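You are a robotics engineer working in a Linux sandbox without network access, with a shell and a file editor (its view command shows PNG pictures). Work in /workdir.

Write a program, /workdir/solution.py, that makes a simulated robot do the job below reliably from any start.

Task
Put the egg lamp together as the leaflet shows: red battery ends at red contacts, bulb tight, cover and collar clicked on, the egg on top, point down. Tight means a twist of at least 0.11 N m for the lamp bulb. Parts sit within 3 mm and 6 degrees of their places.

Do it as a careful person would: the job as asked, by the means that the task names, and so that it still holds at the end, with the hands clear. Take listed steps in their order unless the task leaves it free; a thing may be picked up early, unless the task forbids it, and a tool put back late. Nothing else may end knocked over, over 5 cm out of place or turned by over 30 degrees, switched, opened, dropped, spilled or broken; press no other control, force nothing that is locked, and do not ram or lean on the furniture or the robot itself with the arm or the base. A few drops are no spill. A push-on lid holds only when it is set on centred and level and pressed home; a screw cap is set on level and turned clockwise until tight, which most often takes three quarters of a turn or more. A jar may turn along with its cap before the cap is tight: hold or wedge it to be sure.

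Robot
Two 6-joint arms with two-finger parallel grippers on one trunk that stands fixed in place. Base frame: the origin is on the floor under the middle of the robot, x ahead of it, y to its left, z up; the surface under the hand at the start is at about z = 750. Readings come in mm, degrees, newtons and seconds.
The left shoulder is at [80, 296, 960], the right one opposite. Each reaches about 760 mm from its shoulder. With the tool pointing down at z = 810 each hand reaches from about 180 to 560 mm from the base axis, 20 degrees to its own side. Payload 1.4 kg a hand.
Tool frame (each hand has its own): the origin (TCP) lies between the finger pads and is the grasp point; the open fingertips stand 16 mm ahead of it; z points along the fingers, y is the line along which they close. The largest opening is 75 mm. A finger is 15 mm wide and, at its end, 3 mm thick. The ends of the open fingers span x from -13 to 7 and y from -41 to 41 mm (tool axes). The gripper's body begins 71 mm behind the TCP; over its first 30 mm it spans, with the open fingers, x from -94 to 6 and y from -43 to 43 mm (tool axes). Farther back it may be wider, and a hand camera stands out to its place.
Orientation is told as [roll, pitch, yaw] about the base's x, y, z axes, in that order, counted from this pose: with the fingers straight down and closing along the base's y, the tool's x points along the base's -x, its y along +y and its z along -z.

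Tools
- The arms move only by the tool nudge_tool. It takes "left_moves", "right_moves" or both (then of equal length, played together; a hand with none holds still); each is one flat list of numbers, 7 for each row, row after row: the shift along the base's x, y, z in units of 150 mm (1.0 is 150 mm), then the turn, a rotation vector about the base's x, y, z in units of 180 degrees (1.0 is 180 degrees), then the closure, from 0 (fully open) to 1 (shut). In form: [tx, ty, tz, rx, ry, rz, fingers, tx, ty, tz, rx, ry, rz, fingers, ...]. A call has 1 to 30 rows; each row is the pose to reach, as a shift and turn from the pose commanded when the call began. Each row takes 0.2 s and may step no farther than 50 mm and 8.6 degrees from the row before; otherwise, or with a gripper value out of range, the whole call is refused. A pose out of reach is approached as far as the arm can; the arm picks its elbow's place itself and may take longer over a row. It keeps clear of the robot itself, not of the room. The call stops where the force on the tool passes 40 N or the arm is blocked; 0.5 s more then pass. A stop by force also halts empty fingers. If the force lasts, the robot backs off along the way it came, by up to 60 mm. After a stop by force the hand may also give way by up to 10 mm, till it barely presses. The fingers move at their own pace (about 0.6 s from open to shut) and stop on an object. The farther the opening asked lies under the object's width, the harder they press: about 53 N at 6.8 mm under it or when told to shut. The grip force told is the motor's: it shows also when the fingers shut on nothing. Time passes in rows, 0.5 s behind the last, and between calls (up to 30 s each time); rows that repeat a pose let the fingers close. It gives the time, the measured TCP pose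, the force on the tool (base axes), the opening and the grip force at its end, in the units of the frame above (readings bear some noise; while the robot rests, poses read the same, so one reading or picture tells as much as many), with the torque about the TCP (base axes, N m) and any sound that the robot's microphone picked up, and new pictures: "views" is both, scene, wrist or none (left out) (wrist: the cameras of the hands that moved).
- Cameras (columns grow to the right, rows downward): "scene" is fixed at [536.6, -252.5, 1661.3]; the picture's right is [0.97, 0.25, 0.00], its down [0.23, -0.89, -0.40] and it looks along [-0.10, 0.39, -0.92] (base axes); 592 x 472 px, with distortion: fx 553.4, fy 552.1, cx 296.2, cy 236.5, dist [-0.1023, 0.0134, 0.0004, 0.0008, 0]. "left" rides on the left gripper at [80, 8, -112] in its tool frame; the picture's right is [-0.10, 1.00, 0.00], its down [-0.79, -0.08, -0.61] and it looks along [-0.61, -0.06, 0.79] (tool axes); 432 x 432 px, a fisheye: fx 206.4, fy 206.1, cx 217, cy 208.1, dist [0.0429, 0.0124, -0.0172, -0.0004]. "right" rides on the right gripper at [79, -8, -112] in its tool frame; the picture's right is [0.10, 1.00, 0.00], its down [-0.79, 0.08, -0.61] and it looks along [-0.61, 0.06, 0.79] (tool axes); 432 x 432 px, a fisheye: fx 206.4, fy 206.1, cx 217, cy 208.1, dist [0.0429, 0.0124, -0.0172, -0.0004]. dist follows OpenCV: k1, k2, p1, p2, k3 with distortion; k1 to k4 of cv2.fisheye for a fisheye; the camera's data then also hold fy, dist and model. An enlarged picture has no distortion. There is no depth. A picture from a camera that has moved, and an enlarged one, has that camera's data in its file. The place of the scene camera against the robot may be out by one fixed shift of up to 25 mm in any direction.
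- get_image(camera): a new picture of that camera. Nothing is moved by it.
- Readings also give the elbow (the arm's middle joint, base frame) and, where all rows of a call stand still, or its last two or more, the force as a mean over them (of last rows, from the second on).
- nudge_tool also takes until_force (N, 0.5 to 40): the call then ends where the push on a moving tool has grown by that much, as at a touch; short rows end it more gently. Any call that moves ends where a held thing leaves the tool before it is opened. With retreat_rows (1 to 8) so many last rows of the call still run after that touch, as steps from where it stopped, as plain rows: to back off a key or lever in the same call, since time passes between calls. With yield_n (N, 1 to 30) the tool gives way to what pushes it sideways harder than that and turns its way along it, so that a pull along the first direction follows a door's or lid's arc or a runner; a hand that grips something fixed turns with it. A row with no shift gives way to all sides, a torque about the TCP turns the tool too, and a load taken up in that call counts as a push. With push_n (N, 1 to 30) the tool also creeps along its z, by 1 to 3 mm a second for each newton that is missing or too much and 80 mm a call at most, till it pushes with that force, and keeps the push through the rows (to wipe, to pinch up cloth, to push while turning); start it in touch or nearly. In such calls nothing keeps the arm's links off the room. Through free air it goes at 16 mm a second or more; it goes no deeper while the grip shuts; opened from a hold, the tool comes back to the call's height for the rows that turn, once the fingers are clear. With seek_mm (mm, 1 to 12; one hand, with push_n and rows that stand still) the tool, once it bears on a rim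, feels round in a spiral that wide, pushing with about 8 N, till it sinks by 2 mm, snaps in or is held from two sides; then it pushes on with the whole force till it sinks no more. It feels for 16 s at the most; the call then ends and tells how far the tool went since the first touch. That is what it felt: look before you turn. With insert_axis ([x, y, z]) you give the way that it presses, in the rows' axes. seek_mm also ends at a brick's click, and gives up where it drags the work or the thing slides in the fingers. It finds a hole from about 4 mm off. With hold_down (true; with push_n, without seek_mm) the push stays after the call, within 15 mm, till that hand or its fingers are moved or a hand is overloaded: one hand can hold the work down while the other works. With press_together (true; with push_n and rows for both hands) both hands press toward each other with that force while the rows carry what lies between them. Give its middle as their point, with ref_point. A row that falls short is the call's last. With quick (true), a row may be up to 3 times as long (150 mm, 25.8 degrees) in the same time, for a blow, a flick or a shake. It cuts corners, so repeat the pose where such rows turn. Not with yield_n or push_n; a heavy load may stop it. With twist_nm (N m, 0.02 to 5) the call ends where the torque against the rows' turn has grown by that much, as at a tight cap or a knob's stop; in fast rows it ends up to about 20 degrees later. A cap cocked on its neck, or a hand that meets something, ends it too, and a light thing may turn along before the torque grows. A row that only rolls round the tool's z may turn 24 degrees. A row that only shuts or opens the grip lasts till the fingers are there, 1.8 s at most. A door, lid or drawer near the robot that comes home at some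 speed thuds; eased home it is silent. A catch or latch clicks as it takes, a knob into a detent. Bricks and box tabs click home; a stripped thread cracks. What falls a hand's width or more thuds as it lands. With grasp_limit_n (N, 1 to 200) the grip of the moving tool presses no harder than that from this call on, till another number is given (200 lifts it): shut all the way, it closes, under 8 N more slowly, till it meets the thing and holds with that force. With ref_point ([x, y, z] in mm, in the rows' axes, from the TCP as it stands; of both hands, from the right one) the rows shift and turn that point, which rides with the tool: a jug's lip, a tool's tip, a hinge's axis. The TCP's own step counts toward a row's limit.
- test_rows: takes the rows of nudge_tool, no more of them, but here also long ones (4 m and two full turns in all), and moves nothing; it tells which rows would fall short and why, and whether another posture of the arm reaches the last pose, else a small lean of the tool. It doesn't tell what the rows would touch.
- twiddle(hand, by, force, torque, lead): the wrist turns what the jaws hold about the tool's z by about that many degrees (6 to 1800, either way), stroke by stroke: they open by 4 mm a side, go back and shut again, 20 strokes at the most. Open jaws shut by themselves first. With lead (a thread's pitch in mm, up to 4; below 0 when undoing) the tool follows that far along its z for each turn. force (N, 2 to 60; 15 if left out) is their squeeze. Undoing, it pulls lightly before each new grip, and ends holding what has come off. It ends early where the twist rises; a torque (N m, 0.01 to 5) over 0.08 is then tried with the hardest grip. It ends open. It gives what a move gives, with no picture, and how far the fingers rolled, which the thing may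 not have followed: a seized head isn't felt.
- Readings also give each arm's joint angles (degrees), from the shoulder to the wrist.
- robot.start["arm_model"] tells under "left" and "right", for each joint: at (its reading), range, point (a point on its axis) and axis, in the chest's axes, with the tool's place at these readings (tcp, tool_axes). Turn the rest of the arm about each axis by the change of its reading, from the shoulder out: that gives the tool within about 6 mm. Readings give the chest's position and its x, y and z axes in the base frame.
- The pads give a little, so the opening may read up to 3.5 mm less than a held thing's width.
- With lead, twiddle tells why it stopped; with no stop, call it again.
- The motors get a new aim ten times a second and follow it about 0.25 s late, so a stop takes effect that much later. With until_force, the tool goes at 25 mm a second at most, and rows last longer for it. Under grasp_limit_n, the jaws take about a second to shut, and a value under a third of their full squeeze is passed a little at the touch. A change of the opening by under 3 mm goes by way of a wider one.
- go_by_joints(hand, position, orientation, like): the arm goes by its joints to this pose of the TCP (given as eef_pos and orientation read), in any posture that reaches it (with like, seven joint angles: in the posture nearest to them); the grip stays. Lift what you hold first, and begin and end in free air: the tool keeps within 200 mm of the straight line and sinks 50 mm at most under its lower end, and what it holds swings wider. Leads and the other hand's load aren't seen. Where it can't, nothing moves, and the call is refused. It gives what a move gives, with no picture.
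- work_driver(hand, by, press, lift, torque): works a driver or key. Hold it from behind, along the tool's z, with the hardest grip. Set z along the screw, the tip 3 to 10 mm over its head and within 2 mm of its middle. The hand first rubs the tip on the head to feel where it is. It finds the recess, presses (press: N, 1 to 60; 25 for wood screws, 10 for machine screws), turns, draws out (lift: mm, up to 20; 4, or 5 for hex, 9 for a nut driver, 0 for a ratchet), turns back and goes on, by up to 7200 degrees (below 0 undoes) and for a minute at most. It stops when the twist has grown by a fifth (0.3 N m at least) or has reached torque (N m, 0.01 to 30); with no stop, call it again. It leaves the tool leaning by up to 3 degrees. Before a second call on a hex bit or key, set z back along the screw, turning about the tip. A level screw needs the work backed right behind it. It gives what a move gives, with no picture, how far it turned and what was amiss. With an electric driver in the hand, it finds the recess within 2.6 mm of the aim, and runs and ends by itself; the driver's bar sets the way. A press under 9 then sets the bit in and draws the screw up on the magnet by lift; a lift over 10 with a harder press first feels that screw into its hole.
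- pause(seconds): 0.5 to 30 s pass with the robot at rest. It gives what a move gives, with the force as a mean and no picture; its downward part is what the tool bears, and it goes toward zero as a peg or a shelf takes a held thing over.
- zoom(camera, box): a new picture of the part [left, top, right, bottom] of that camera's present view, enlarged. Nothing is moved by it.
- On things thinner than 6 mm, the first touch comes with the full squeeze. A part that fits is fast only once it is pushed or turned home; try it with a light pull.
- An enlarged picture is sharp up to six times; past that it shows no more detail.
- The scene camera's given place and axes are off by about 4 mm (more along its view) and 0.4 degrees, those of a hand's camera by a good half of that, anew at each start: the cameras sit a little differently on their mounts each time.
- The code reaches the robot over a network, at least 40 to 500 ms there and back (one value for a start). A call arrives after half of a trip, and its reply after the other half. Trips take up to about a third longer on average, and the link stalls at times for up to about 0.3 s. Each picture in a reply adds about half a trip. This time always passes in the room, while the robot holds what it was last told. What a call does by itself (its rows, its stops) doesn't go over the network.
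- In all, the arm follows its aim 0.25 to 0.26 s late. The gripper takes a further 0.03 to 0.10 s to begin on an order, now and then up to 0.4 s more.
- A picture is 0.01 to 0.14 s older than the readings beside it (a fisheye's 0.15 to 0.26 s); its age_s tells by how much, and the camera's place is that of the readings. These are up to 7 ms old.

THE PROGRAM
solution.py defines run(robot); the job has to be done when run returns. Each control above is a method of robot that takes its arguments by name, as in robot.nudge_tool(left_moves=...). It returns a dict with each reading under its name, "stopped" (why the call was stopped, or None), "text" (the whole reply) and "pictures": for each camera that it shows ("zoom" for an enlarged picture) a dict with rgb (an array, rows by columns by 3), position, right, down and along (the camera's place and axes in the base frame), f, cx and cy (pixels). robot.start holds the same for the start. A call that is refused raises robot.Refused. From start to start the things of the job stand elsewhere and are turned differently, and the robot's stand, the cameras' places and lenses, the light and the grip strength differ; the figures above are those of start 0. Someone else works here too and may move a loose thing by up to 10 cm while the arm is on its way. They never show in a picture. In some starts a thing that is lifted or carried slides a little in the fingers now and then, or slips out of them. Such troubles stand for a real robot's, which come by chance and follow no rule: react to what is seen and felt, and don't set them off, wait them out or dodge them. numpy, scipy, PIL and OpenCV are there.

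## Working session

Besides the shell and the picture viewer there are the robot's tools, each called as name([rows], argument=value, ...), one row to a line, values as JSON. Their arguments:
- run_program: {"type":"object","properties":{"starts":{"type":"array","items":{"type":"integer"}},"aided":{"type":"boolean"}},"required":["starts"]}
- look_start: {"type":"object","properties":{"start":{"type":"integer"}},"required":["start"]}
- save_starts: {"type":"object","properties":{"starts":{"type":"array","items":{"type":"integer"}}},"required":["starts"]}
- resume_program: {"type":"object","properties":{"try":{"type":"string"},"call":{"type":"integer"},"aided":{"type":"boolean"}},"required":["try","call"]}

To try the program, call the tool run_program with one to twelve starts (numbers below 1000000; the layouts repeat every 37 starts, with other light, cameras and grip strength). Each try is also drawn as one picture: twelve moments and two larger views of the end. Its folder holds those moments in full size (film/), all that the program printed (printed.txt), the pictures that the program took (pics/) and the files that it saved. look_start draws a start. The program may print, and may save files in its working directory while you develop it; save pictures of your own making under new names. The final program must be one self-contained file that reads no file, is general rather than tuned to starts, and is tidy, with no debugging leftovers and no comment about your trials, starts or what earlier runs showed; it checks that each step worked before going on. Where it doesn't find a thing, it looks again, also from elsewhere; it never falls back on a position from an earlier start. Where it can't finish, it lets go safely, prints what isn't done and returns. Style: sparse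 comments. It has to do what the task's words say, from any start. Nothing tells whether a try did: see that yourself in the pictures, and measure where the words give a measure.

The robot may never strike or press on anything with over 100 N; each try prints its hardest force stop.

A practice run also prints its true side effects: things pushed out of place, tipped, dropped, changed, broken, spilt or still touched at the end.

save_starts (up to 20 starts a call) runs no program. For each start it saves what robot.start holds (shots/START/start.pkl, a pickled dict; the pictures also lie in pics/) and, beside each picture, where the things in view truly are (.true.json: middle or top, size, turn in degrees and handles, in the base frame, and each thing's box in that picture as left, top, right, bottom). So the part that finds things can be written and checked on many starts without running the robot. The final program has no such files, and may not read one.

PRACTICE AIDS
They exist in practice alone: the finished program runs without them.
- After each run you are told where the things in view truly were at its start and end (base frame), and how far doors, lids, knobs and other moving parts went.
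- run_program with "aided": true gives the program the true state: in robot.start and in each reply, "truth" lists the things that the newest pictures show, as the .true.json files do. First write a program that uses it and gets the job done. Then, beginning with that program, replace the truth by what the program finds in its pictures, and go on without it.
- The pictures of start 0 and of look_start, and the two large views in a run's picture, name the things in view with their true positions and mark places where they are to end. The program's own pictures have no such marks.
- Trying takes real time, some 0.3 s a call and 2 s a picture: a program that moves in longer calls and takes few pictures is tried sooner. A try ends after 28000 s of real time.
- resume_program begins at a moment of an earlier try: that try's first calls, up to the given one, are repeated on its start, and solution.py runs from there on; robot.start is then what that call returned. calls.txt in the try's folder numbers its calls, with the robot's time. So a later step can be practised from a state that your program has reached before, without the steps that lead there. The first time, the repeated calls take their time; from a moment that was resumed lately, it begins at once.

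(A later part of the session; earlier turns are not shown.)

```bash
cd /workdir; cat src/l_job.py; cat exp/harness.py exp/e8.py exp/e10.py
```

```text
# ---------------------------------------------------------------- the job

HOMES = {"cover": pose((BAY_X, 0, 54.5)), "bulb": pose(SOCKET + 64 * UP), "chimney": pose(SOCKET + 67 * UP),
         "lens": pose(SOCKET + 106 * UP), "collar": pose(SOCKET + 117.5 * UP), "egg": pose(SOCKET + 147 * UP)}
BULB_TIGHT = pose(SOCKET + 58 * UP)
SEEN_WITHIN = {"battery": (9, 7, 11), "bulb": (4, 4, 12), "chimney": (4, 4, 9), "egg": (3, 4, 4.5)}
PRESSED_AT = {"cover": (7.3, 52), "collar": (11, 43)}


class Job(Mover):
    """Puts the lamp together."""

    workplace = None

    def draw_base_near(self):
        """Slide the base to where the right hand reaches it well, unless it still stands there."""
        def cost_at(T):
            return self.base_cost(apply(T, [SOCKET]), yaw_of(T))[0]

        def distance_from(way, part):
            return min(self.base.shape.bounds.distance(apply(inv(T), part.skin())).min() for T in way)

        if self.workplace is not None and cost_at(self.base.T) < cost_at(self.workplace) * 1.3 + 4:
            return
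        for _ in range(8):
            best, clear_way = self.base_way(self.others(self.base, *self.parts))
            if clear_way is None or cost_at(self.base.T) < cost_at(clear_way[-1]) * 1.2 + 1.5:
                break
            for arm in self.laden():
                self.lay_aside(arm)
            cost, way = self.base_way(self.others(self.base, *self.mounted))
            if cost > best + 2.5:
                part = min(self.loose(), key=lambda p: distance_from(clear_way, p))
                if self.move_aside(part, clear_way[-1] @ dict(self.steps())[part]):
                    continue
            if way is None or norm(difference(way[-1], self.base.T)) < 25:
                break
            if not self.drag_base(way, self.base_grips()[:1], 35):
                self.tow_base()
        self.workplace = self.base.T

    def laden(self):
        return [arm for arm in (self.right, self.left) if arm.load]

    def resting_places(self, part):
        """Free places on the board, in its frame, where the part can be left for a while."""
        def free(T):
            skin = apply(self.board.T @ T, part.shape.skin)
            return self.gap(skin[skin[:, 2] > TABLE + 13], part, self.board) > 12

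        fittings = self.board.shape.skin[self.board.shape.skin[:, 2] > BOARD_TOP + 1]
        spots = [p for p in lattice((0, 0, BOARD_TOP), 170, 15) if abs(p[0]) < 85 and abs(p[1]) < 115]
        spots.sort(key=lambda p: span("right", apply(self.board.T, p)))
        places = list(filter(free, [pose(EGG_RING + 40 * UP)] * (part.name == "egg")))
        for rest in part.kind.rests[part.name == "egg":2]:
            for R, height in rest[::1 + len(rest) // 7]:
                found = []
                for T in (pose(p + height * UP, R) for p in spots):
                    if len(found) < (5 if len(rest) == 1 else 3) and all(norm((T - F)[:3, 3]) > 35 for F in found):
                        if part.shape.bounds.distance(apply(inv(T), fittings)).min() > 3 and free(T):
                            found.append(T)
                places += found
        return places

    def lay_aside(self, arm, *preferred):
        for places in (preferred, self.resting_places(arm.load), [inv(self.board.T) @ arm.load.taken_from[-1]]):
            options = [(self.leaving_stand(arm, self.board.T @ place), place) for place in places]
            if any(stand for stand, _ in options):
                stand, place = min(options, key=lambda option: option[0].cost if option[0] else math.inf)
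                self.use(arm)
                self.set_down(arm, self.board, place, stand, 17)
                return self.release(arm, stand.opening)
        raise Trouble("there is no place to leave the %s" % arm.load.name)

    def move_aside(self, part, goal, bound=90.0):
        """Begin the best way to the goal over one or two resting places, unless it costs more than the bound."""
        def toll(T):
            tried = [norm((T - old)[:3, 3]) < 10 and T[:3, 2] @ old[:3, 2] > 0.9 for old in part.taken_from + [part.T]]
            return 5 + 6 * (abs(T[2, 2] - goal[2, 2]) > 0.5) + 10 * sum(tried)

        here, there, best = self.ways_to_hold(part, part.T), self.ways_to_hold(part, goal), None
        places = self.resting_places(part)
        stops = [(toll(self.board.T @ place), self.ways_to_hold(part, self.board.T @ place)) for place in places]
        last_stops = [(cost + transfer(ways, there).cost, ways) for cost, ways in stops] + [(0, there)]
        for place, (cost, ways) in zip(places, stops):
            first = transfer(here, ways)
            cost += first.cost + min(transfer(ways, onward).cost + rest for rest, onward in last_stops)
            if cost < bound:
                bound, best = cost, (first, place)
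        if best:
            self.pick(part, best[0])
            self.lay_aside(best[0].arm, best[1])
        return bool(best)

    def make_room(self, part):
        """Move the nearest loose neighbour of a part away from it."""
        gaps = {p: p.shape.distance(apply(inv(p.T), part.skin())).min() for p in self.loose() if p is not part}
        neighbour = min(gaps, key=gaps.get, default=None)
        if neighbour is None or gaps[neighbour] > 60:
            return False
        return self.move_aside(neighbour, self.base.T @ dict(self.steps())[neighbour])

    def fetch(self, part, home):
        """Take the part up in a grip in which it can be left at its home; returns the arm and its stand there."""
        for _ in range(5):
            for arm in self.laden():
                stand = arm.load is part and self.leaving_stand(arm, self.base.T @ home)
                if stand:
                    return arm, stand
                self.lay_aside(arm)
            direct = transfer(self.ways_to_hold(part, part.T), self.ways_to_hold(part, self.base.T @ home))
            if direct.cost > 6 and self.move_aside(part, self.base.T @ home, min(direct.cost, 90)):
                continue
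            if direct.arm:
                self.pick(part, direct)
            elif not self.make_room(part):
                break
        raise Trouble("no hand can bring the %s to its place" % part.name)

    def sits(self, part, home):
        """Whether the part was last seen in its place, as nearly as a picture can tell."""
        if part not in self.mounted:
            return False
        seen, (sideways, high, lean) = self.mounted[part], SEEN_WITHIN.get(part.name, (4, 4, 5))
        off = seen[:3, 3] - home[:3, 3]
        lowest = -9 if part.name == "bulb" else -4
        return norm(off[:2]) < sideways and lowest < off[2] < high and angle(seen[:3, 2], home[:3, 2]) < lean

    def mount(self, part, home):
        fast = part.name not in PRESSED_AT
        if not self.sits(part, home):
            self.draw_base_near()
            arm, stand = self.fetch(part, home)
            self.use(arm)
            arm.heard = ""
            self.set_down(arm, self.base, home, stand, RISE[part.name])
            fast = fast or self.click_home(arm)
            self.release(arm, stand.opening)
            self.mounted[part] = inv(self.base.T) @ part.T
            if not (self.inspect(arm, part) and self.sits(part, home)) and not self.look_again(part):
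                raise Lost(part)
            if not self.sits(part, home):
                raise Trouble("the %s does not sit right" % part.name)
        if not fast and not self.press(self.right, part, *PRESSED_AT[part.name]):
            raise Trouble("the %s does not click" % part.name)
        if part.name == "bulb":
            home = BULB_TIGHT
            self.screw(self.right, part)
            if not self.sits(part, home):
                raise Trouble("the bulb sticks before it is home")
        self.mounted[part] = home
        self.fixed.append(part)

    def free_hands(self):
        """Get the hands clear of whatever they touch; returns the things that they no longer hold."""
        dropped = []
        for arm in (self.right, self.left):
            arm.relax()
            if arm.load:
                arm.play([arm.command], 3)
                arm.load.T = arm.T @ arm.grasp
            if arm.load and (arm.load not in self.loose() or not arm.holding()):
                dropped, arm.load = dropped + [arm.load], None
            if not arm.load and not arm.opening:
                arm.open(arm.width + 12)
            if self.gap(apply(arm.T, self.skin_of(arm)), arm.load) < 8:
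                arm.slide(shifted(arm.T, 30 * UP) if arm.load else backed(arm.T, 35), step=5, rest=2)
            arm.realign()
        return dropped

    def recover(self, trouble):
        dropped = self.free_hands()
        for part, home in self.steps():
            if part in dropped and norm((self.base.T @ home - part.T)[:2, 3]) < 30:
                self.mounted.setdefault(part, home)  # it may have fallen into its place: look there first
        for thing in dict.fromkeys(trouble.lost + dropped):
            self.refind(thing)

    def steps(self):
        named = {part.name: part for part in self.parts}
        bays = [pose((BAY_X, bay * BAY_Y, 43), ry(math.copysign(90, red))) for bay, red in self.redness.items()]
        batteries = [part for part in self.parts if part.name == "battery"]
        return list(zip(batteries, bays)) + [(named[name], home) for name, home in HOMES.items()]

    def persist(self, action, *arguments):
        trouble = None
        for _ in range(7):
            try:
                if trouble:
                    self.recover(trouble)
                return action(*arguments)
            except Trouble as new:
                trouble = new
        raise trouble

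    def work(self):
        self.persist(self.survey)
        self.persist(self.draw_base_near)
        for part, home in self.steps():
            self.persist(self.take_stock)
            self.persist(self.mount, part, home)

    def withdraw(self):
        for arm in self.laden():
            self.lay_aside(arm)
        for arm in (self.right, self.left):
            self.park(arm)


def run(robot):
    job = Job(robot)
    try:
        job.work()
        print("The lamp is put together.")
    except Trouble as trouble:
        missing = [part.name for part, _ in job.steps() if part not in job.fixed]
        print("Not put in place: %s (%s)." % (", ".join(missing), trouble))
    try:
        if len(job.fixed) < len(job.parts):
            job.persist(job.free_hands)
        job.persist(job.withdraw)
    except Trouble as trouble:
        print("The hands are not clear: %s." % trouble)


import pickle, time, builtins, traceback
np.set_printoptions(precision=1,suppress=True,linewidth=220)
_lf=open(globals().get('OUT','out.txt'),'w');_t0=time.time();DRAW=globals().get('DRAW')
def wrap(a,period=360.0):return (a+period/2)%period-period/2
def log(*a): builtins.print(*a,file=_lf,flush=True)
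class Rec:
    def __init__(s,robot):
        global RB;RB=s
        s.robot=robot;s.log=[];s.Refused=robot.Refused;s.start=robot.start;s.truth={};s.n=-1;s.job=None
        s.add('start',{},robot.start);s.board=s.truth.get('board')
    def add(s,name,kw,r):
        s.n+=1
        d={k:v for k,v in r.items() if k!='pictures'}
        d['pictures']={c:{k:(v if k!='rgb' else cv2.imencode('.png',np.asarray(v,np.uint8))[1]) for k,v in p.items()} for c,p in r.get('pictures',{}).items()}
        if DRAW is None:
            with open('log.pkl','ab') as f:pickle.dump((name,kw,d),f)
        new={}
        for t in r.get('truth') or []: new.setdefault({'white duck egg':'egg','boiled egg':'x'}.get(t['name'],t['name'].split()[-1]),[]).append(t)
        if r.get('pictures'): s.truth.update(new)
    def __getattr__(s,name):
        def f(**kw):
            r=getattr(s.robot,name)(**kw);s.add(name,kw,r)
            if name in('twiddle','pause'): log(s.n,name,kw,extra(r))
            return r
        return f
def extra(r):
    return ' | '.join(l for l in r['text'].split('\n') if not l.startswith(('left_','right_','chest','clock','left joints','right joints')) and l.strip())
def told(th,T=None):
    "believed minus true centre, true tilt and yaw"
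    J=RB.job;T=th.T if T is None else T
    if not RB.board or th.name not in RB.truth or T is None or J.board.T is None:return ''
    b=RB.board[0];A=pose(b['centre'][:2]+[750],rz(b['yaw']))@inv(J.board.T);T=A@T
    p=T[:3,3]+UP*{'base':24.5,'board':15,'scale':9}.get(th.name,0);t=min(RB.truth[th.name],key=lambda t:norm(p-t['centre']))
    return f"|err {p-t['centre']} tilt {angle(T[:3,2],UP):.1f} true {t['centre']} t{t['tilt']} y{t['yaw']}"
def patch(cls,name,after):
    old=getattr(cls,name)
    def f(*a,**k):
        r=old(*a,**k);after(r,*a,**k);return r
    setattr(cls,name,f)
_refine=refine;FITS=[]
def refine(views,shape,T,doubt,slack,screens=(),expected=None):
    f=_refine(views,shape,T,doubt,slack,screens,expected);FITS.append((f,views,shape,screens,T if expected is None else expected,[(v.T,v.screens) for v in views]));return f
def fits(tag):
    if not FITS:return 'nofit'
    f,views,shape,screens,T,st=max(FITS,key=lambda f:f[0].score);sc=sorted((round(g[0].score,2) for g in FITS),reverse=True)[:3];FITS.clear()
    if DRAW is None and len(views)==1 and tag.split()[0] in('sight','load'):
        names={id(k.shape):n for n,k in KINDS.items()};J=RB.job;arm=min((J.left,J.right),key=lambda a:norm(a.camera()[:3,3]-st[0][0][:3,3]));mem=getattr(shape,'members',[(shape,0)])
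        with open('fits.pkl','ab') as o:pickle.dump(dict(n=RB.n,tag=tag+f' {f.score:.2f}',name=names[id(mem[0][0])],members=[(names[id(s)],X) for s,X in mem[1:]],T=f.T,prior=T,cam=st[0][0],hand=(arm.width,st[0][1][0][1]) if st[0][1] else None,arm=arm.name,screens=[(names[id(s)],X) for s,X in screens]),o)
    if DRAW: DRAW(RB.n,tag+f' {f.score:.2f}',views,st,shape,f.T,screens)
    return f'{sc} d{difference(f.T,T)}'
def on_play(r,arm,readings,rest=0,may_stop=False,**k):
    log(RB.n,f"t{r['clock']:.0f}/{time.time()-_t0:.0f}",arm.name[0],len(readings),'at',arm.T[:3,3],'q',arm.joints_for(arm.T).round().astype(int),'lag',difference(arm.reading,readings[-1]),'F',r[arm.name+'_wrist_force'],'w',arm.width,r[arm.name+'_gripper_force'],k or '',extra(r)[:300])
patch(Arm,'play',on_play)
patch(Watcher,'sight',lambda r,s,eye,view,th,*a,**k:log('  ',RB.n,'sight',eye.name,th.name,r,fits('sight '+th.name),told(th)))
patch(Watcher,'search',lambda r,s,th,*a,**k:log('  ',RB.n,'search',th.name,r,fits('search '+th.name),told(th)))
patch(Watcher,'look_at_load',lambda r,s,arm,*a,**k:log('  ',RB.n,'load',r,fits('load'),'in hand',arm.grasp[:3,3],(arm.grasp[:3,2]*57.3),told(arm.load) if arm.load else ''))
patch(Watcher,'align_fingers',lambda r,s,arm,*a:log('  ',RB.n,'fingers',arm.name,r,fits('fingers')))
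patch(Watcher,'find_table_edge',lambda r,s,*a:log('  ',RB.n,'edge',fits('edge'),yaw_of(s.table_edge),s.table_edge[:2,3].sum()))
patch(Watcher,'register',lambda r,s,arm,v:log('  ',RB.n,'register',r,fits('reg'),arm.errors))
def before(cls,name,g):
    old=getattr(cls,name)
    def f(*a,**k):g(*a,**k);return old(*a,**k)
    setattr(cls,name,f)
before(Handler,'take',lambda s,arm,th,g,st:log('  ',RB.n,'TAKE',th.name,arm.name,g.width,'cost %.1f'%st.cost,'lean',round(tilt_of(st.hold)),'tilt',round(tilt_of(th.T@st.hold)),st.opening))
before(Job,'recover',lambda s,t:log('  ',RB.n,'TROUBLE',t))
patch(Handler,'set_down',lambda r,s,arm,sup,place,*a,**k:log('  ',RB.n,'SET',arm.load.name,'at',(inv(sup.T)@arm.T@arm.grasp)[:3,3],'want',place[:3,3]))
patch(Surveyor,'inspect',lambda r,s,arm,part,*a,**k:log('  ',RB.n,'CHECK',part.name,s.mounted[part][:3,3],s.mounted[part][:3,2]*57.3,'TRUE',truerel(part)))
patch(Mover,'base_way',lambda r,s,*a:log('   way',round(r[0],1),r[1] and (r[1][-1][:2,3],round(yaw_of(r[1][0])),round(yaw_of(r[1][-1])))))
before(Surveyor,'refind',lambda s,th:log('  ',RB.n,'REFIND',th.name,fits('stock'),told(th)))
patch(Surveyor,'take_stock',lambda r,s:(log('  ',RB.n,'stock',[round(f[0].score,2) for f in FITS]),FITS.clear()))
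patch(Handler,'longest_stroke',lambda r,s,*a:log('   stroke',r[1]))
before(Handler,'sink',lambda s,*a:setattr(s,'n0',RB.n))
patch(Handler,'sink',lambda r,s,arm,g,w:RB.n-s.n0>1 and log('  ',RB.n,'RUB',arm.load.name,w,r,RB.n-s.n0-1))
def truerel(th):
    if 'base' not in RB.truth or th.name not in RB.truth:return ''
    b=RB.truth['base'][0];B=inv(pose(b['centre'][:2]+[750],rz(b['yaw'])))
    return [(apply(B,t['centre']).round(1).tolist(),t['tilt'],wrap(t['yaw']-b['yaw'])) for t in RB.truth[th.name] if norm(apply(B,t['centre']))<200]
def members(j): return [j.scene,j.left,j.right,j.board,j.base,j.scale]+j.parts
def checkpoint(j,tag):
    M=members(j);ix=M.index
    st=dict(P=j.belief.P,slots={ix(m):v for m,v in j.belief.slots.items()},mounted={ix(m):v for m,v in j.mounted.items()},
        fixed=[ix(m) for m in j.fixed],job={k:v for k,v in vars(j).items() if k in('redness','table_edge','workplace')},board=RB.board,
        lens={c:{**{k:v for k,v in p.items() if k!='rgb'},'shape':np.shape(p['rgb'])} for c,p in RB.first['pictures'].items()},
        M=[{k:v for k,v in vars(m).items() if k in('T','errors','opening','command','given_mount','mount','last_seen_from')} for m in M])
    log('CHECKPOINT',tag,RB.n)
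    if DRAW is None:pickle.dump(st,open(f'state_{RB.n}.pkl','wb'))
def start_job(rb):
    "a fresh job, or the saved one when resuming"
    if 'STATE' not in globals():
        rb.first=rb.start;return Job(rb),False
    import base64,zlib
    st=pickle.loads(zlib.decompress(base64.b64decode(STATE)))
    rb.first=rb.start={**rb.start,'pictures':{c:{**p,'rgb':np.zeros(p['shape'],np.uint8)} for c,p in st['lens'].items()}};rb.board=st['board']
    j=Job(rb);M=members(j);j.belief.P=st['P'];j.belief.slots={M[i]:v for i,v in st['slots'].items()};j.mounted={M[i]:v for i,v in st['mounted'].items()}
    vars(j).update(st['job']);j.fixed=[M[i] for i in st['fixed']]
    for m,d in zip(M,st['M']):vars(m).update(d)
    for arm in (j.left,j.right):
        if norm(difference(arm.command,arm.reading))>8: arm.opening=75.;arm.realign()
    return j,True
_init=Watcher.__init__
def _i(s,*a):RB.job=s;_init(s,*a)
Watcher.__init__=_i
_run=globals().get('run')
def run(robot):
    rb=Rec(robot)
    try: (globals().get('experiment') or _run)(rb)
    except Exception: log(traceback.format_exc());builtins.print(traceback.format_exc().split('\n')[-2][:150])
    log('END',RB.n,round(time.time()-_t0))
def experiment(robot):
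    j,resumed=start_job(robot)
    try:
        if not resumed: j.persist(j.survey);checkpoint(j,'survey')
        j.persist(j.draw_base_near);checkpoint(j,'base')
        for part,home in j.steps():
            if part in j.fixed:continue
            j.persist(j.take_stock);j.persist(j.mount,part,home);checkpoint(j,part.name)
    except Trouble as t:
        log('FAILED',t);print('FAILED',t);j.persist(j.free_hands)
    j.persist(j.withdraw);j.scene.snap()
    for p in j.parts:log('FINAL',p.name,truerel(p))
# stress: let chosen parts fall on the way
_travel=Planner.travel;DROPPED=[]
def travel(s,arm,goal,rest=3):
    th=arm.load
    if th and th in s.parts and th not in DROPPED:
        DROPPED.append(th)
        if RNG.random()<CHANCE[th.name]:
            way=s.free_way(arm,goal,22);k=int(RNG.integers(3,min(len(way),13)+1)) if RNG.random()<0.8 and len(way)>3 else len(way)
            arm.play(way[:k]);log('  ',RB.n,'DROP',th.name,(arm.T@arm.grasp)[:3,3])
            arm.opening=min(75,arm.width+10);arm.play([arm.command],2);arm.opening=0.;arm.play([arm.command],3)
            raise Trouble('dropped')
    return _travel(s,arm,goal,rest)
Planner.travel=travel
CHANCE=dict(battery=.3,cover=.4,bulb=.7,chimney=.4,lens=.4,collar=.4,egg=.7)
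def experiment(robot):
    global RNG;RNG=np.random.default_rng(int(abs(robot.start['left_eef_pos'][0]*10)))
    j,resumed=start_job(robot)
    try:
        if not resumed: j.persist(j.survey);checkpoint(j,'survey')
        j.persist(j.draw_base_near);checkpoint(j,'base')
        for part,home in j.steps():
            if part in j.fixed:continue
            j.persist(j.take_stock);j.persist(j.mount,part,home);checkpoint(j,part.name)
    except Trouble as t:
        log('FAILED',t);print('FAILED',t);j.persist(j.free_hands)
    j.persist(j.withdraw);j.scene.snap()
    for p in j.parts:log('FINAL',p.name,truerel(p))
```

```bash
cd /workdir; cat src/b_cam.py src/d_parts.py src/e_fit.py
```

```text
# ---------------------------------------------------------------- cameras

class View:
    """A picture with its lens model and the camera's pose T."""

    def __init__(self, picture):
        self.rgb = np.asarray(picture["rgb"], np.uint8)
        axes = np.array([picture["right"], picture["down"], picture["along"]], float).T
        u, _, vt = np.linalg.svd(axes)
        self.T = self.given = pose(picture["position"], u @ vt)
        self.f = np.array([picture["f"], picture.get("fy") or picture["f"]], float)
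        self.c = np.array([picture["cx"], picture["cy"]], float)
        self.dist = None if picture.get("dist") is None else [float(k) for k in picture["dist"]]
        self.fisheye = picture.get("model") == "fisheye"
        self.size = np.array(self.rgb.shape[1::-1])
        self.screens, self.maps = [], {}

    def distort(self, a, b):
        if self.dist is None:
            return a, b
        k1, k2, p1, p2, k3 = self.dist
        r2 = a * a + b * b
        g = 1 + r2 * (k1 + r2 * (k2 + r2 * k3))
        return a * g + 2 * p1 * a * b + p2 * (r2 + 2 * a * a), b * g + p1 * (r2 + 2 * b * b) + 2 * p2 * a * b

    def stretch(self, theta):
        k, t = self.dist, theta * theta
        return 1 + t * (k[0] + t * (k[1] + t * (k[2] + t * k[3])))

    def project(self, points):
        back = inv(self.T).astype(points.dtype)
        x, y, z = back[:3, :3] @ points.reshape(-1, 3).T + back[:3, 3:]
        if self.fisheye:
            r = np.sqrt(x * x + y * y) + 1e-6
            theta = np.minimum(np.arctan2(r, z), 1.45)
            gain = theta * self.stretch(theta) / r
            x, y = x * gain, y * gain
        else:
            z = np.maximum(z, 1.0)
            x, y = self.distort(np.clip(x / z, -3, 3), np.clip(y / z, -3, 3))
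        (fx, fy), (cx, cy) = self.f.tolist(), self.c.tolist()
        return np.stack([x * fx + cx, y * fy + cy], -1).reshape(points.shape[:-1] + (2,))

    def rays(self, pixels):
        seen = (np.asarray(pixels, float) - self.c) / self.f
        if self.fisheye:
            r = np.linalg.norm(seen, axis=-1, keepdims=True) + 1e-9
            theta = np.minimum(r, 1.4)
            for _ in range(6):
                theta = np.minimum(r / self.stretch(theta), 1.4)
            d = np.concatenate([seen / r * np.sin(theta), np.cos(theta)], -1)
        else:
            x = seen
            for _ in range(6):
                x = x + seen - np.stack(self.distort(x[..., 0], x[..., 1]), -1)
            d = unit(np.concatenate([x, np.ones_like(x[..., :1])], -1))
        return d @ self.T[:3, :3].T

    def scale(self, point):
        """Pixels per mm at a point."""
        return self.f[0] / norm(point - self.T[:3, 3])

    def inside(self, pixels, margin=2):
        ok = ((pixels >= margin) & (pixels <= self.size - 1 - margin)).all(-1)
        if self.fisheye:
            ok &= np.linalg.norm((pixels - self.c) / self.f, axis=-1) < 1.08
        return ok


# ---------------------------------------------------------------- the things' shapes, in mm

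TABLE = 750.0
BOARD_TOP = 8.0
EGG_RING = np.array([80.0, -100, 0])
EGG_LYING = 76
PLATE = 28.0
SOCKET = np.array([42.0, 0, 0])
BOSS_TOP = 47.0
EGG_SEAT = 120.0
BAY_X, BAY_Y = -42.0, 22.0


def ring(r, z):
    return circle(r, z, r)[0]


def base_shape():
    solids = [Block((-85, -57.5, 3), (85, 57.5, PLATE), 3.0),
              Turned([(7.5, PLATE), (23.5, PLATE), (23.5, 44), (21.5, BOSS_TOP), (9.4, BOSS_TOP), (7.5, 44)],
                     [(21.5, BOSS_TOP), (9.4, BOSS_TOP)], SOCKET)]
    lines = []
    for bay in (1, -1):
        y = bay * BAY_Y
        minus, plus = np.array([BAY_X + bay * 8.2, y + 4.2, PLATE]), np.array([BAY_X - bay * 7.9, y, PLATE])
        for end in (1, -1):
            solids.append(Block((BAY_X + end * 27, y - 7, PLATE), (BAY_X + end * 28.7, y + 7, 49.2), drawn=end != bay))
            x = BAY_X + end * 17
            solids.append(Block((x - 1.4, y - 13.7, PLATE), (x + 1.4, y + 13.7, PLATE + 1.8)))
            lines.append([minus + (-5, end * 2.65, 0), minus + (5, end * 2.65, 0)])
            lines.append([minus + (end * 5.3, -2, 0), minus + (end * 5.3, 2, 0)])
            for side in (1, -1):
                solids.append(Block((x - 1.4, y + side * 13.7, PLATE), (x + 1.4, y + side * 16.4, 44)))
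                lines.append([plus + (side * 2, 1.07 + end * 1.4, 0), plus + (side * 5.5, 1.07 + end * 1.4, 0)])
                lines.append([plus + (end * 1.4, side * 2, 0), plus + (end * 1.4, side * 5.5, 0)])
    return Shape(solids, lines, 3.0, [("teal", [(x, y, PLATE) for x in (-76, 0, 76) for y in (-49, 49)])])


def board_shape():
    solids = [Block((-125, -155, 0), (125, 155, BOARD_TOP), 0.6), Block((-125, 147.4, BOARD_TOP), (125, 155, 30), 0.6),
              Turned([(7, 8), (10.5, 8), (10.5, 20), (7, 20)], [(10.5, 20), (7, 20)], (5, -110, 0)),
              Turned([(14, 8), (20.5, 8), (20.5, 21), (17.5, 21), (14, 17)], [(20.5, 21), (17.5, 21)], EGG_RING)]
    for x in (-97, -63):
        for y in (-133.2, -102.8, -73.2, -42.8):
            solids.append(Block((x - 1.6, y - 1.2, BOARD_TOP), (x + 1.6, y + 1.2, 24), drawn=False))
    wood = [(x, y, BOARD_TOP) for x in (-110, -37, 37, 110) for y in (-140, -70, 0, 70, 135)]
    return Shape(solids, step=4.0, paints=[("wood", wood)])


def scale_shape():
    lines = [[(s * 85, -90, 16), (s * 85, 90, 16)] for s in (1, -1)]
    lines += [[(-65, s * 110, 16), (65, s * 110, 16)] for s in (1, -1)]
    return Shape([Block((-85, -110, 0), (85, 110, 16), drawn=False)], lines, 8.0, [("plain", ring(70, 18))])


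def battery_shape():
    cell = Turned([(0, -25), (12.3, -25), (13, -24.1), (13, 22.8), (0, 22.8)], [(12.3, -25), (13, 8), (13, 22.8)])
    nub = Turned([(0, 22.8), (3, 22.8), (3, 25), (0, 25)], drawn=False)
    return Shape([cell, nub], paints=[("red", ring(9, 19)), ("plain", ring(6, -13))])


def cover_shape():
    box, handle = Block((-33.4, -43.5, -26), (33.4, 43.5, 7.3), 1.0), Block((-6, -21.5, 6), (6, 21.5, 26), 2.0)
    return Shape([box, handle], paints=[("plain", ring(28, 7))])


def bulb_shape():
    thread = Turned([(0, -26.5), (5.6, -26.5), (6.5, -25), (6.5, -8.5), (0, -8.5)])
    glass = Turned([(0, -8.5), (7.6, -8.5), (15, 1.5), (15, 16.5), (11, 23.5), (0, 26.5)])
    return Shape([thread, glass], step=1.5, paints=[("plain", ring(8, 13))])


def chimney_shape():
    wall = [(27, -39), (27, 39), (25.5, 39), (24.3, 35), (24.3, 28), (19, 28), (19, 25), (24.5, 25), (24.5, -39)]
    return Shape([Turned(wall, [(27, 39), (19, 28)])])


def lens_shape():
    body = [(23.5, -11), (23.5, 11), (18.2, 11), (18.2, 0.5), (0, 0.5), (0, -11)]
    return Shape([Turned(body, [(23.5, 11), (18.2, 11), (18.2, 0.5)])], paints=[("brass", ring(21, 10))])


def collar_shape():
    wall = [(28, -11), (28, 11), (18.1, 11), (12.5, 5), (12.5, 1), (24.3, 1), (24.3, -11)]
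    return Shape([Turned(wall, [(28, 11), (18.1, 11), (12.5, 5)])], paints=[("red", ring(23, 10))])


def egg_shape():
    t = np.linspace(0, np.pi, 33)
    shell = Turned(np.c_[22.7 * np.sin(t) * (1 + 0.105 * np.cos(t)), 31 * np.cos(t)])
    return Shape([shell], paints=[("plain", ring(15, 3))])


def turns(step, period=360, lean=0, height=0.0):
    """A way to rest, as (rotation, height of the middle) for every heading."""
    return [(rz(a) @ ry(lean), height) for a in np.arange(0, period, step)]


def upright(height, lean=0):
    return turns(360, 360, lean, height)


Kind = namedtuple("Kind", "shape rests step lean", defaults=(5.0, 5.0))
KINDS = {
    "board": Kind(board_shape(), [turns(5)], 10.0, 0.02),
    "base": Kind(base_shape(), [turns(8)], 6.0, 0.02),
    "scale": Kind(scale_shape(), [turns(7.5, 180)], 8.0, 0.02),
    "battery": Kind(battery_shape(), [turns(20, lean=90, height=15), upright(25) + upright(25, 180)], 4.0, 1.0),
    "cover": Kind(cover_shape(), [turns(15, 180, height=26)]),
    "bulb": Kind(bulb_shape(), [upright(26.5), turns(20, lean=90, height=15) + turns(20, lean=72, height=14),
                                turns(30, lean=122, height=21) + turns(45, lean=157, height=26)], 4.0, 1.5),
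    "chimney": Kind(chimney_shape(), [upright(39), turns(15, lean=90, height=27)]),
    "lens": Kind(lens_shape(), [upright(11)], 4.0),
    "collar": Kind(collar_shape(), [upright(11)]),
    "egg": Kind(egg_shape(), [upright(31), turns(30, lean=EGG_LYING, height=22)]),
}

TRUNK = Block((-200, -480, 600), (172, 480, 845))
FINGER = [(16, -7, 3.0), (-10.8, -28, 7.8), (-47, -66, 22.9), (-71, -90, 23.5)]


def finger_section(back, thick):
    return (6, 0), (6, thick), (back / 2, 0.8 * thick), (back, 0.4 * thick), (back, 0)


@lru_cache(None)
def hand_shape(width, whole=False):
    """The gripper in the tool's frame; the whole hand also has its motor and camera, with room to spare."""
    solids = [Block((-94, -50, -120), (8, 50, -66))]
    for s in (1, -1):
        slices = [[(x, s * (width / 2 + y), z) for x, y in finger_section(back, thick)] for z, back, thick in FINGER]
        solids += map(Hull, slices, slices[1:], (3, 9, 14))
    if whole:
        solids += [Block((-98, -54, -200), (10, 54, -62)), Block((10, -20, -145), (57, 20, -105)),
                   Block((57, -34, -152), (116, 34, -93))]
    return Shape(solids)


def finger_edges(width):
    w, lines = width / 2, []
    for s in (1, -1):
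        knuckle = (6, s * (w + 7.8), -10.8)
        lines += [[(6, s * (w + 3.1), 15), knuckle], [knuckle, (6, s * (w + 22.9), -47)],
                  [(5, s * w, 16), (-7, s * w, 16)], [(-7, s * w, 16), (-18, s * w, 0)]]
        lines += [[(6, s * (w + 0.2), 16), (6, s * (w + 2.3), 16)]] * 3
    return Shape([], lines)


# ---------------------------------------------------------------- fitting shapes to pictures

def sample(image, pixels):
    p = np.asarray(pixels, np.float32)
    flat = p.reshape(-1, 2)
    pad = -len(flat) % 256
    grid = np.r_[flat, np.zeros((pad, 2), np.float32)].reshape(-1, 256, 2)
    out = cv2.remap(image, grid, None, cv2.INTER_LINEAR, borderMode=cv2.BORDER_REPLICATE)
    return out.reshape(len(flat) + pad, -1)[:len(flat)].reshape(p.shape[:-1] + image.shape[2:])


def kept(make):
    """Compute a map of a view only once."""
    def get(view, *args):
        if (make, args) not in view.maps:
            view.maps[make, args] = make(view, *args).astype(np.float32)
        return view.maps[make, args]
    return get


def opponents(rgb):
    r, g, b = rgb[..., 0], rgb[..., 1], rgb[..., 2]
    return np.stack([(r + g + b) / 3, 1.6 * (r - g), 1.6 * (g - b)], -1)


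def ramp(x, low, high):
    return np.clip((x - low) / (high - low), 0, 1)


@kept
def smooth(view):
    return cv2.GaussianBlur(view.rgb.astype(np.float32), (0, 0), 0.7) + 10.0


@kept
def tones(view):
    """Log brightness, redness and yellowness; shadows barely change the last two."""
    return opponents(np.log(smooth(view)))


@kept
def open_part(view):
    """Where the picture shows the room and not the camera's own hand."""
    pixels = np.stack(np.meshgrid(*(np.arange(1.5, n, 4) for n in view.size)), -1)
    far = view.T[:3, 3] + 1500 * view.rays(pixels.reshape(-1, 2))
    mask = showing(view, far, view.screens).reshape(pixels.shape[:2]).astype(np.uint8)
    return cv2.resize(cv2.erode(mask, None), tuple(view.size), interpolation=cv2.INTER_NEAREST)


@kept
def colour(view, name):
    a, b = tones(view)[..., 1] - 0.07, tones(view)[..., 2] - 0.18
    share = {"teal": lambda: ramp(-a, 0.12, 0.3),
             "red": lambda: ramp(a - b, 0.45, 0.8),
             "brass": lambda: ramp(b - a, 0.2, 0.4),
             "wood": lambda: ramp(np.minimum(a, b), 0.1, 0.2),
             "plain": lambda: 1 - ramp(np.hypot(a, b), 0.2, 0.4)}[name]()
    return np.dstack([share * open_part(view), open_part(view)])


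@kept
def grain(view, blur):
    """Edge direction as a doubled angle, of length 0 to 1 by the edge's strength."""
    gx, gy = (cv2.Sobel(tones(view), cv2.CV_32F, i, 1 - i, scale=0.125) for i in (1, 0))
    xx, xy, yy = (gx * gx).sum(-1), (gx * gy).sum(-1), (gy * gy).sum(-1)
    field = np.dstack([xx - yy, 2 * xy]) * (open_part(view) / (xx + yy + 0.03 ** 2))[..., None]
    return np.dstack([cv2.GaussianBlur(field, (0, 0), blur), open_part(view)])


def showing(view, P, screens):
    """Which points lie in the picture and behind none of the screens (shape, pose)."""
    ok = view.inside(view.project(P), 3) & ((P - view.T[:3, 3]) @ view.T[:3, 2] > 10)
    for shape, T in screens:
        local, eye = apply(inv(T), P), apply(inv(T), view.T[:3, 3])
        near = ok & shape.bounds.hides(local, eye, 1.0)
        if near.any():
            ok[near] = ~shape.hides(local[near], eye, 1.0)
    return ok


def outline(view, shape, T, screens=()):
    P, tangent = shape.edges(apply(inv(T), view.T[:3, 3]))
    ok = showing(view, apply(T, P), list(screens) + view.screens)
    return P[ok], tangent[ok]


def normals(view, T, P, tangent):
    u = view.project(apply(T, P))
    t = unit(view.project(apply(T, P + 0.2 * tangent)) - u)
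    return u, np.stack([-t[..., 1], t[..., 0]], -1)


def edge_offsets(view, u, n, sigma):
    """For each point: how far along its normal the nearest clear edge lies, and how surely."""
    reach = math.ceil(2.5 * sigma + 2)
    d = np.arange(-reach, reach + 0.01, 0.5)
    t = np.c_[n[:, 1], -n[:, 0]]
    sideways = t[:, None, None] * np.array([-1.5, 0, 1.5])[:, None, None]
    lines = u[:, None, None] + n[:, None, None] * d[:, None] + sideways
    values = sample(smooth(view), lines)
    values = opponents(values / values.mean((1, 2), keepdims=True))
    across = (np.gradient(values.mean(1), 0.5, axis=1) ** 2).sum(-1)
    along = (((values[:, 2] - values[:, 0]) / 3) ** 2).sum(-1)
    g = ndimage.gaussian_filter1d(np.sqrt(np.maximum(across - 2 * along, 0)), 1.0, axis=1)
    before, here, after = g[:, :-2], g[:, 1:-1], g[:, 2:]
    peak = (here >= before) & (here > after)
    at = d[1:-1] + 0.25 * (after - before) / np.maximum(2 * here - before - after, 1e-9) * peak
    clear = here ** 2 / (here ** 2 + 0.02 ** 2) * peak * np.exp(-0.5 * (at / sigma) ** 2)
    best = np.argmax(clear * np.sqrt(here), axis=1)[:, None]
    return np.take_along_axis(at, best, 1)[:, 0], np.take_along_axis(clear, best, 1)[:, 0]


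def spread(shift, turn, axes=np.eye(3)):
    """Covariance of a pose known within so many mm and degrees along the given axes."""
    sd = np.r_[np.broadcast_to(shift, 3), np.broadcast_to(turn, 3)].astype(float)
    A = np.kron(np.eye(2), axes)
    return A @ np.diag(sd ** 2) @ A.T


def difference(T, T0):
    return np.r_[T[:3, 3] - T0[:3, 3], rotvec(T[:3, :3] @ T0[:3, :3].T)]


def stepped(T, x):
    return pose(T[:3, 3] + x[:3], rot(x[3:]) @ T[:3, :3])


Fit = namedtuple("Fit", "score T information")


def refine(views, shape, T, doubt, slack, screens=(), expected=None):
    """Draw the shape's outline onto the pictures' edges, from about `slack` mm away."""
    expected = T if expected is None else expected
    prior = np.linalg.inv(doubt)
    widest = min(14.0, max(2.0, slack * np.mean([v.scale(T[:3, 3]) for v in views])))
    for sigma in np.geomspace(widest, 1.0, 2 + int(2 * math.log(widest))):
        shown = [(v,) + outline(v, shape, T, screens) for v in views]
        for _ in range(3):
            H, pull, sure = np.zeros((6, 6)), np.zeros(6), []
            for view, P, tangent in (s for s in shown if len(s[1]) > 5):
                u, n = normals(view, T, P, tangent)
                offset, weight = edge_offsets(view, u, n, sigma)
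                W = apply(T, P)
                J = ((view.project(W[:, None] + 0.1 * np.eye(3)) - u[:, None]) * n[:, None]).sum(-1) * 10
                J = np.c_[J, np.cross(W - T[:3, 3], J) * math.pi / 180]
                H += J.T @ (J * weight[:, None]) / 4
                pull += J.T @ (weight * offset) / 4
                sure.extend(weight)
            T = stepped(T, np.linalg.solve(H + prior, pull - prior @ difference(T, expected)))
    return Fit(float(np.sum(sure)) / max(len(sure), 30), T, H)


def paint_match(views, shape, R, places):
    """How well the shape's colours show, turned by R at each of the places."""
    match = np.ones(len(places))
    for name, points in shape.paints:
        P = np.float32(np.asarray(points) @ R.T)[:, None] + np.float32(places)
        total = sum(sample(colour(v, name), v.project(P)).mean(0) for v in views)
        match = np.minimum(match, total[:, 0] / np.maximum(total[:, 1], 0.3))
    return match


def edge_match(views, shape, R, places, step):
    """How well the shape's outline meets edges, turned by R at each of the places."""
    total, seen = np.zeros((2, len(places)))
    tiles = np.floor((places[:, :2] - places[:, :2].min(0)) / 110) @ [1, 100]
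    for view in views:
        if not view.inside(view.project(places[::7]), -40).any():
            continue
        field = grain(view, max(1, round(0.6 * step * view.scale(places.mean(0)))))
        for tile in np.unique(tiles):
            these = tiles == tile
            T = pose(places[these].mean(0), R)
            P, tangent = shape.edges(apply(inv(T), view.T[:3, 3]), 3.0)
            nx, ny = normals(view, T, P, tangent)[1].T
            values = sample(field, view.project(np.float32(P @ R.T)[:, None] + np.float32(places[these])))
            total[these] += ((nx * nx - ny * ny) @ values[..., 0] + 2 * nx * ny @ values[..., 1]) / len(P)
            seen[these] += values[..., 2].mean(0)
    return total / (seen + 0.25 * len(views))


def likely_poses(views, shape, turns, places, step, count):
    """The best few poses among the places (x, y and the ground's z) and turns (rotation, height)."""
    paint = np.array([paint_match(views, shape, R, places + UP * height) for R, height in turns])
    scores = np.full(paint.shape, -1.0)
    for i, (R, height) in enumerate(turns):
        these = paint[i] >= max(0.6 * paint.max(), 0.1)
        if these.any():
            scores[i, these] = paint[i, these] * edge_match(views, shape, R, places[these] + UP * height, step)
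    poses = []
    while len(poses) < count and scores.max() > 0:
        i, j = np.unravel_index(scores.argmax(), scores.shape)
        poses.append(pose(places[j] + UP * turns[i][1], turns[i][0]))
        alike = np.array([np.trace(R.T @ turns[i][0]) > 2.6 for R, _ in turns])
        scores[np.ix_(alike, np.linalg.norm(places - places[j], axis=1) < 2.5 * step)] = -1
    return poses


def best_fit(views, shape, guesses, doubt, slack, screens=(), expected=None, enough=0.75):
    best = Fit(0.0, None, None)
    for T in guesses:
        fit = refine(views, shape, T, doubt, slack, screens, expected)
        best = fit if fit.score > best.score else best
        if best.score > enough:
            break
    return best


def lattice(middle, reach, step):
    g = np.arange(-math.ceil(reach / step), math.ceil(reach / step) + 1) * step
    P = np.stack(np.meshgrid(g, g, [0.0]), -1).reshape(-1, 3)
    return np.asarray(middle, float) + P[np.linalg.norm(P, axis=1) <= reach + 0.5 * step]
```

```bash
cd /workdir; cat ev.sh lg.sh show.py st.py replay.py; ls runs | tail -15; ./lg.sh 016_45 270 312 200
```

```text
#!/bin/sh
# ev.sh run [pattern]: the main events
grep -E "${2:-TAKE|SET|CHECK |TROUBLE|FINAL|heard|way}" runs/$(echo $1 | sed 's/_/_start/')/out.txt | sed -E 's/ +/ /g; s/np.float64//g; s/ t[0-9]+\/[0-9]+ .*(heard.*)/ \1/; s/\[ /[/g; s/ \]/]/g; s/\.0([],)])/\1/g; s/array//' | cut -c1-${3:-130}
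#!/bin/sh
# lg.sh run from to
awk -v a=$2 -v b=$3 '{n=$1+0; if(n>0)c=n} c>=a && c<=b' runs/$(echo $1 | sed 's/_/_start/')/out.txt | sed -E 's/ +/ /g; s/\[ /[/g; s/ \]/]/g; s/ t[0-9]+\/[0-9]+//; s/np.float64//g; s/\. / /g; s/\.\]/]/g; s/\.0,/,/g; s/\.0\]/]/g' | cut -c1-${4:-200}
"""show.py cols scale run:call ...  -> tmp/a.png"""
import sys
from dev import *
from replay import readlog
ims=[];C={}
for a in sys.argv[3:]:
    d,i=a.split(':');d='runs/'+d.replace('_','_start')
    C[d]=C.get(d) or readlog(d);i=int(i)
    while not C[d][i][2]['pictures']:i+=1
    ims.append(bright(list(C[d][i][2]['pictures'].values())[0]['rgb']))
mont(ims,'tmp/a.png',int(sys.argv[1]),float(sys.argv[2]),sys.argv[3:])
"""from st import *; j=state('011_5',257): the job as it stood at a checkpoint"""
from dev import *
from replay import readlog
def state(run,n):
    d='runs/'+run.replace('_','_start');L=readlog(d);st=pickle.load(open(f'{d}/state_{n}.pkl','rb'))
    k=max(i for i in range(n+1) if 'left_eef_pos' in L[i][2])
    class R: start={**L[k][2],'pictures':L[0][2]['pictures']}
    j=Job(R);M=[j.scene,j.left,j.right,j.board,j.base,j.scale]+j.parts
    j.belief.P=st['P'];j.belief.slots={M[i]:v for i,v in st['slots'].items()};j.mounted={M[i]:v for i,v in st['mounted'].items()}
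    vars(j).update(st['job']);j.fixed=[M[i] for i in st['fixed']]
    for m,dd in zip(M,st['M']):vars(m).update(dd)
    j.L=L;j.named={p.name:p for p in j.parts}
    return j
"""replay.py rundir [code=own|new[:exp]] [calls a-b,..]: rerun the program on logged replies, drawing fits to tmp/a.png"""
import sys,pickle,glob,copy,numpy as np,cv2
from mont import mont
def readlog(d):
    L=[];f=open(d+'/log.pkl','rb')
    while 1:
        try:n,kw,r=pickle.load(f)
        except EOFError:return L
        for p in r['pictures'].values():p['rgb']=cv2.imdecode(p['rgb'],1)
        L.append((n,kw,r))
class Done(BaseException):pass
class Fake:
    class Refused(Exception):pass
    def __init__(s,L,last):s.L=L;s.i=0;s.start=L[0][2];s.last=last
    def __getattr__(s,name):
        def f(**kw):
            s.i+=1
            if s.i>=len(s.L) or s.i>s.last or s.L[s.i][0]!=name:raise Done(s.i,name)
            return s.L[s.i][2]
        return f
def replay(d,code='own',want=(),last=9999,out='tmp/out.txt',crop=400,tag=None):
    import dev
    ims=[];labs=[]
    def DRAW(n,t,views,st,shape,T,screens):
        if n in want and (tag is None or any(x in t for x in tag.split(','))):
            for v,(vT,sc) in list(zip(views,st))[::-1][:3]:
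                v=copy.copy(v);v.T=vT;v.screens=sc;ims.append(dev.draw(v,[(shape,T,screens)],2 if v.dist is None else 4,crop));labs.append(f'{d[-8:]} {n} {t}')
    src=open(d+'/solution.py').read() if code=='own' else ''.join(open(f).read() for f in sorted(glob.glob('src/*.py'))+['exp/harness.py']+[f'exp/{e}.py' for e in code.split(':')[1:]])
    open('tmp/replayed.py','w').write(src)
    G=dict(OUT=out,DRAW=DRAW);exec(compile(src,'tmp/replayed.py','exec'),G)
    try:G['run'](Fake(readlog(d),last))
    except Done as e:print('stopped',e)
    return G,ims,labs
if __name__=='__main__':
    want=[i for r in (sys.argv[3].split(',') if len(sys.argv)>3 else []) for i in range(int(r.split('-')[0]),int(r.split('-')[-1])+1)]
    G,ims,labs=replay(sys.argv[1],sys.argv[2] if len(sys.argv)>2 else 'own',want,max(want or [9999]),tag=sys.argv[4] if len(sys.argv)>4 else None)
    if ims:mont(ims[:20],'tmp/a.png',min(5,len(ims)),1 if len(ims)<=10 else .85,labs)
014_start7
014_start9
015_start19
016_start37
016_start38
016_start40
016_start41
016_start43
016_start44
016_start45
016_start48
016_start49
016_start50
016_start51
016_start55
 270 sight right bulb True [0.89] d[-0.8 -0.1 0.3 -0.2 -0.1 0.3] |err [-2.1 1.1 0.1] tilt 0.6 true [524, -147, 808] t0 y61.0
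271 r 1 at [519.6 -136.2 823.1] q [19 60 50 71 78 -83] lag [-1.1 -0.6 0.5 -0.2 0.2 -0] F [-1.8, -1, -0.8] w 28.7 22.4 {'grasp_limit_n': 25} 
272 r 21 at [518.9 -136.3 822.5] q [18 59 52 61 84 -27] lag [2.3 -3.2 0.9 3.7 -1.5 88.2] F [-0.2, 0.4, 0] w 28.7 22.0 {'twist_nm': 0.15} stopped in row 9 (right hand): the torque grew by the amount as
273 r 4 at [520 -137.6 822.6] q [18 59 52 61 85 -19] lag [1.8 -1.6 0.2 0.5 -0.5 16.1] F [-2.8, -0.2, -0.6] w 28.8 23.4 {'twist_nm': 0.25} stopped in row 3 (right hand): the torque grew by the amount a
274 r 1 at [518.8 -137.9 821.5] q [18 59 53 60 85 -19] lag [-1.2 -0.3 -1.1 -0.1 0.2 0.1] F [1.2, 0.2, -0.4] w 47.8 0.1 
275 r 7 at [514.9 -141.5 853.8] q [18 56 51 65 85 -19] lag [0.2 -0.3 -2.2 -0.1 0.1 0.2] F [0.5, 0.2, -1.1] w 47.8 0.0 
 277 sight right base True [0.82, 0.82, 0.82] d[1.7 -2.5 0.2 -0.1 -0.2 -0.3] |err [-1.1 -2.5 0.5] tilt 0.1 true [554, -176, 774] t0 y135.0
 277 sight right bulb True [0.87, 0.87, 0.87] d[0.5 -0.5 0.5 5 -7.1 0] |err [-0.2 -2.1 0.6] tilt 8.9 true [524, -146, 808] t0 y-1.0
 277 CHECK bulb [41.9 -0.8 58.7] [0.9 8.8 56.6] TRUE [([42.4, 0, 58], 0, -136.0)]
CHECKPOINT bulb 277
278 r 21 at [267.8 -432.5 981.4] q [-25 -3 108 70 90 -50] lag [1.5 -0 -0.4 0.2 -0.2 -0.1] F [1.1, 0.1, 1.1] w 47.8 0.0 
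 279 stock [0.86, 0.62, 0.72, 0.88, 0.54]
 279 TAKE chimney right 54 cost 3.4 lean 40 tilt 40 72
281 r 29 at [490.3 108.9 860.3] q [42 53 63 27 88 -3] lag [0.2 -0.7 1.7 -0 0 0.3] F [0.1, 0.3, 0.6] w 72.0 0.1 
 282 sight right chimney True [0.73, 0.73, 0.72] d[0 1.5 3.8 -0.1 0.7 -0.1] |err [0.6 0.4 2.4] tilt 0.9 true [520, 123, 797] t0 y-102.0
283 r 11 at [513.8 131.6 826.8] q [42 65 45 31 88 -2] lag [0.5 0.5 1.4 0.3 -0.4 0.2] F [-2.2, -1.4, 0.7] w 72.0 0.0 
 284 sight right chimney True [0.78, 0.78, 0.78] d[-0 -0.4 0.2 0.3 -0.2 -0.4] |err [0.6 0 2.5] tilt 0.7 true [520, 123, 797] t0 y-102.0
285 r 1 at [514 132.2 827.3] q [42 66 44 32 88 -2] lag [0.7 1 1.8 0.1 -0.3 0.2] F [0.2, 0.2, 0.5] w 52.8 27.7 {'grasp_limit_n': 30} 
286 r 5 at [512.6 130.3 847.8] q [42 66 40 38 88 -2] lag [-0.7 -0.9 -4.5 -0.4 0.4 0.3] F [-0.1, -0.1, -1.1] w 52.8 27.0 
 287 load True [0.81] d[-0.3 -0.3 -0.1 0.3 -0 -0] in hand [14.9 -0 23.1] [-36.8 -0.3 -43.9] |err [0.9 1 4.6] tilt 1.6 true [518, 120, 816] t1 y-102.0
288 r 13 at [534.9 -8.1 914.9] q [30 42 69 33 89 -2] lag [-1.7 -0.9 -3.5 -0.5 0.5 0.4] F [-0.5, -0.1, -1.7] w 52.8 27.3 
 288 DROP chimney [537.5 -6.8 887.5]
289 r 1 at [535.4 -8.2 915.8] q [30 42 69 32 89 -2] lag [-1.2 -1 -2.6 -0.3 0.4 0.1] F [2.4, 0.5, -0.3] w 62.7 0.2 
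290 r 1 at [536.1 -7.5 917.6] q [30 42 69 32 89 -2] lag [-0.4 -0.3 -0.9 -0.2 -0 0] F [-0.6, -0.1, -0.3] w 0.0 0.1 
 290 TROUBLE dropped
291 r 1 at [536.1 -7.4 917.7] q [30 42 69 32 89 -2] lag [-0.4 -0.2 -0.8 -0.2 -0 0] F [-0.2, -0.1, -0.8] w 0.0 0.0 
292 r 1 at [536.3 -7.3 918] q [30 42 68 32 89 -2] lag [-0.2 -0.1 -0.5 -0.2 -0 0] F [-1.1, -0.5, 0.5] w 12.0 0.1 
293 r 7 at [517.6 -17.4 943.6] q [30 35 73 34 89 -2] lag [0.9 0.5 -1.4 0.1 -0.1 0.1] F [2, 2.1, 1] w 12.0 0.0 
 295 REFIND chimney nofit |err [23.9 -137.4 74.4] tilt 0.5 true [518, 120, 816] t1 y-102.0
296 r 13 at [493.9 -38.8 973.9] q [26 40 55 60 86 22] lag [-1.1 -0.8 -1.2 -0.3 -0.2 0.3] F [1.9, 1, -0.1] w 12.0 0.0 
298 r 14 at [484.7 -17.7 975.6] q [34 45 45 68 89 -30] lag [0.6 0.7 0.6 0.5 0.1 -0.2] F [-1.3, -1.8, 0.7] w 12.0 0.0 
 299 search chimney 0.5549309115065509 [0.57, 0.55, 0.53] d[17 10.5 -18.3 0.1 0.8 2.2] |err [-15.7 141.3 8.6] tilt 96.1 true [569, -52, 777] t90 y-138.0
300 r 21 at [267.9 -432.7 981.5] q [-25 -3 108 70 90 -49] lag [1.4 0.1 -0.1 -0.2 -0.1 -0.4] F [1.1, -0.8, 0.2] w 12.0 0.0 
301 l 21 at [535.3 94.8 915.4] q [25 53 42 64 92 0] lag [-0.2 -0.3 0.4 -0 0 -0.2] F [-2, 1, 0] w 75.2 0.1 
 302 search chimney 0.0 [0.41, 0.4, 0.38] d[-9.6 4 11.4 0.5 -0.5 3.1] |err [-15.7 141.3 8.6] tilt 96.1 true [569, -52, 777] t90 y-138.0
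 302 search chimney 0.0 [0.53, 0.52, 0.46] d[1.3 -0.5 -6.3 -0.4 4 -5.7] |err [-27.1 34.6 113.4] tilt 0.5 true [569, -52, 777] t90 y-138.0
303 l 21 at [257.8 467.2 977.9] q [-30 -3 108 70 90 -50] lag [0.6 0.5 -0 0.3 -0.2 0] F [0.6, 0.8, 0.8] w 75.2 0.0 
 304 search chimney 0.5412862420372696 [0.7, 0.54, 0.54] d[5.5 1.6 -8.8 -0.9 0.8 -0.6] |err [-225 -72.5 -2.8] tilt 89.1 true [569, -52, 777] t90 y-138.0
305 r 17 at [362.8 -91.5 916.2] q [32 33 76 72 88 -4] lag [0.4 -0.9 1.1 -0.1 -0.2 0.2] F [-1.9, -1, 0.8] w 12.0 0.1 
 306 search chimney 0.0 [0.33, 0.24, 0.23] d[-3.9 2.1 -5.7 6.2 6.6 2.2] |err [-225 -72.5 -2.8] tilt 89.1 true [569, -52, 777] t90 y-138.0
 306 search chimney 0.0 [0.7, 0.54, 0.43] d[5.5 1.6 -8.8 -0.9 0.8 -0.6] |err [-27.1 34.6 113.4] tilt 0.5 true [569, -52, 777] t90 y-138.0
307 r 9 at [468.6 -38.9 970.5] q [30 43 48 70 88 -4] lag [-1.5 -0.2 -1.2 -0.3 0.3 0.1] F [1.3, 0.4, 0.9] w 12.0 0.0 
 308 search chimney 0.0 [0.71, 0.65, 0.57] d[14.2 -2.6 -12.2 -1.9 2.3 -3.1] |err [-27.1 34.6 113.4] tilt 0.5 true [569, -52, 777] t90 y-138.0
309 r 14 at [469.3 -35.2 971.5] q [35 41 53 71 89 -58] lag [0.2 0.1 -0.4 0.1 0.3 -0.4] F [-0.5, 0.6, 0.2] w 12.0 0.1 
 310 search chimney 0.0 [0.7, 0.66, 0.54] d[9.1 -1.9 -11.7 -1.9 2.2 -3.3] |err [-27.1 34.6 113.4] tilt 0.5 true [569, -52, 777] t90 y-138.0
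 310 TROUBLE the chimney is not to be found
 312 REFIND chimney nofit |err [-27.1 34.6 113.4] tilt 0.5 true [569, -52, 777] t90 y-138.0
```

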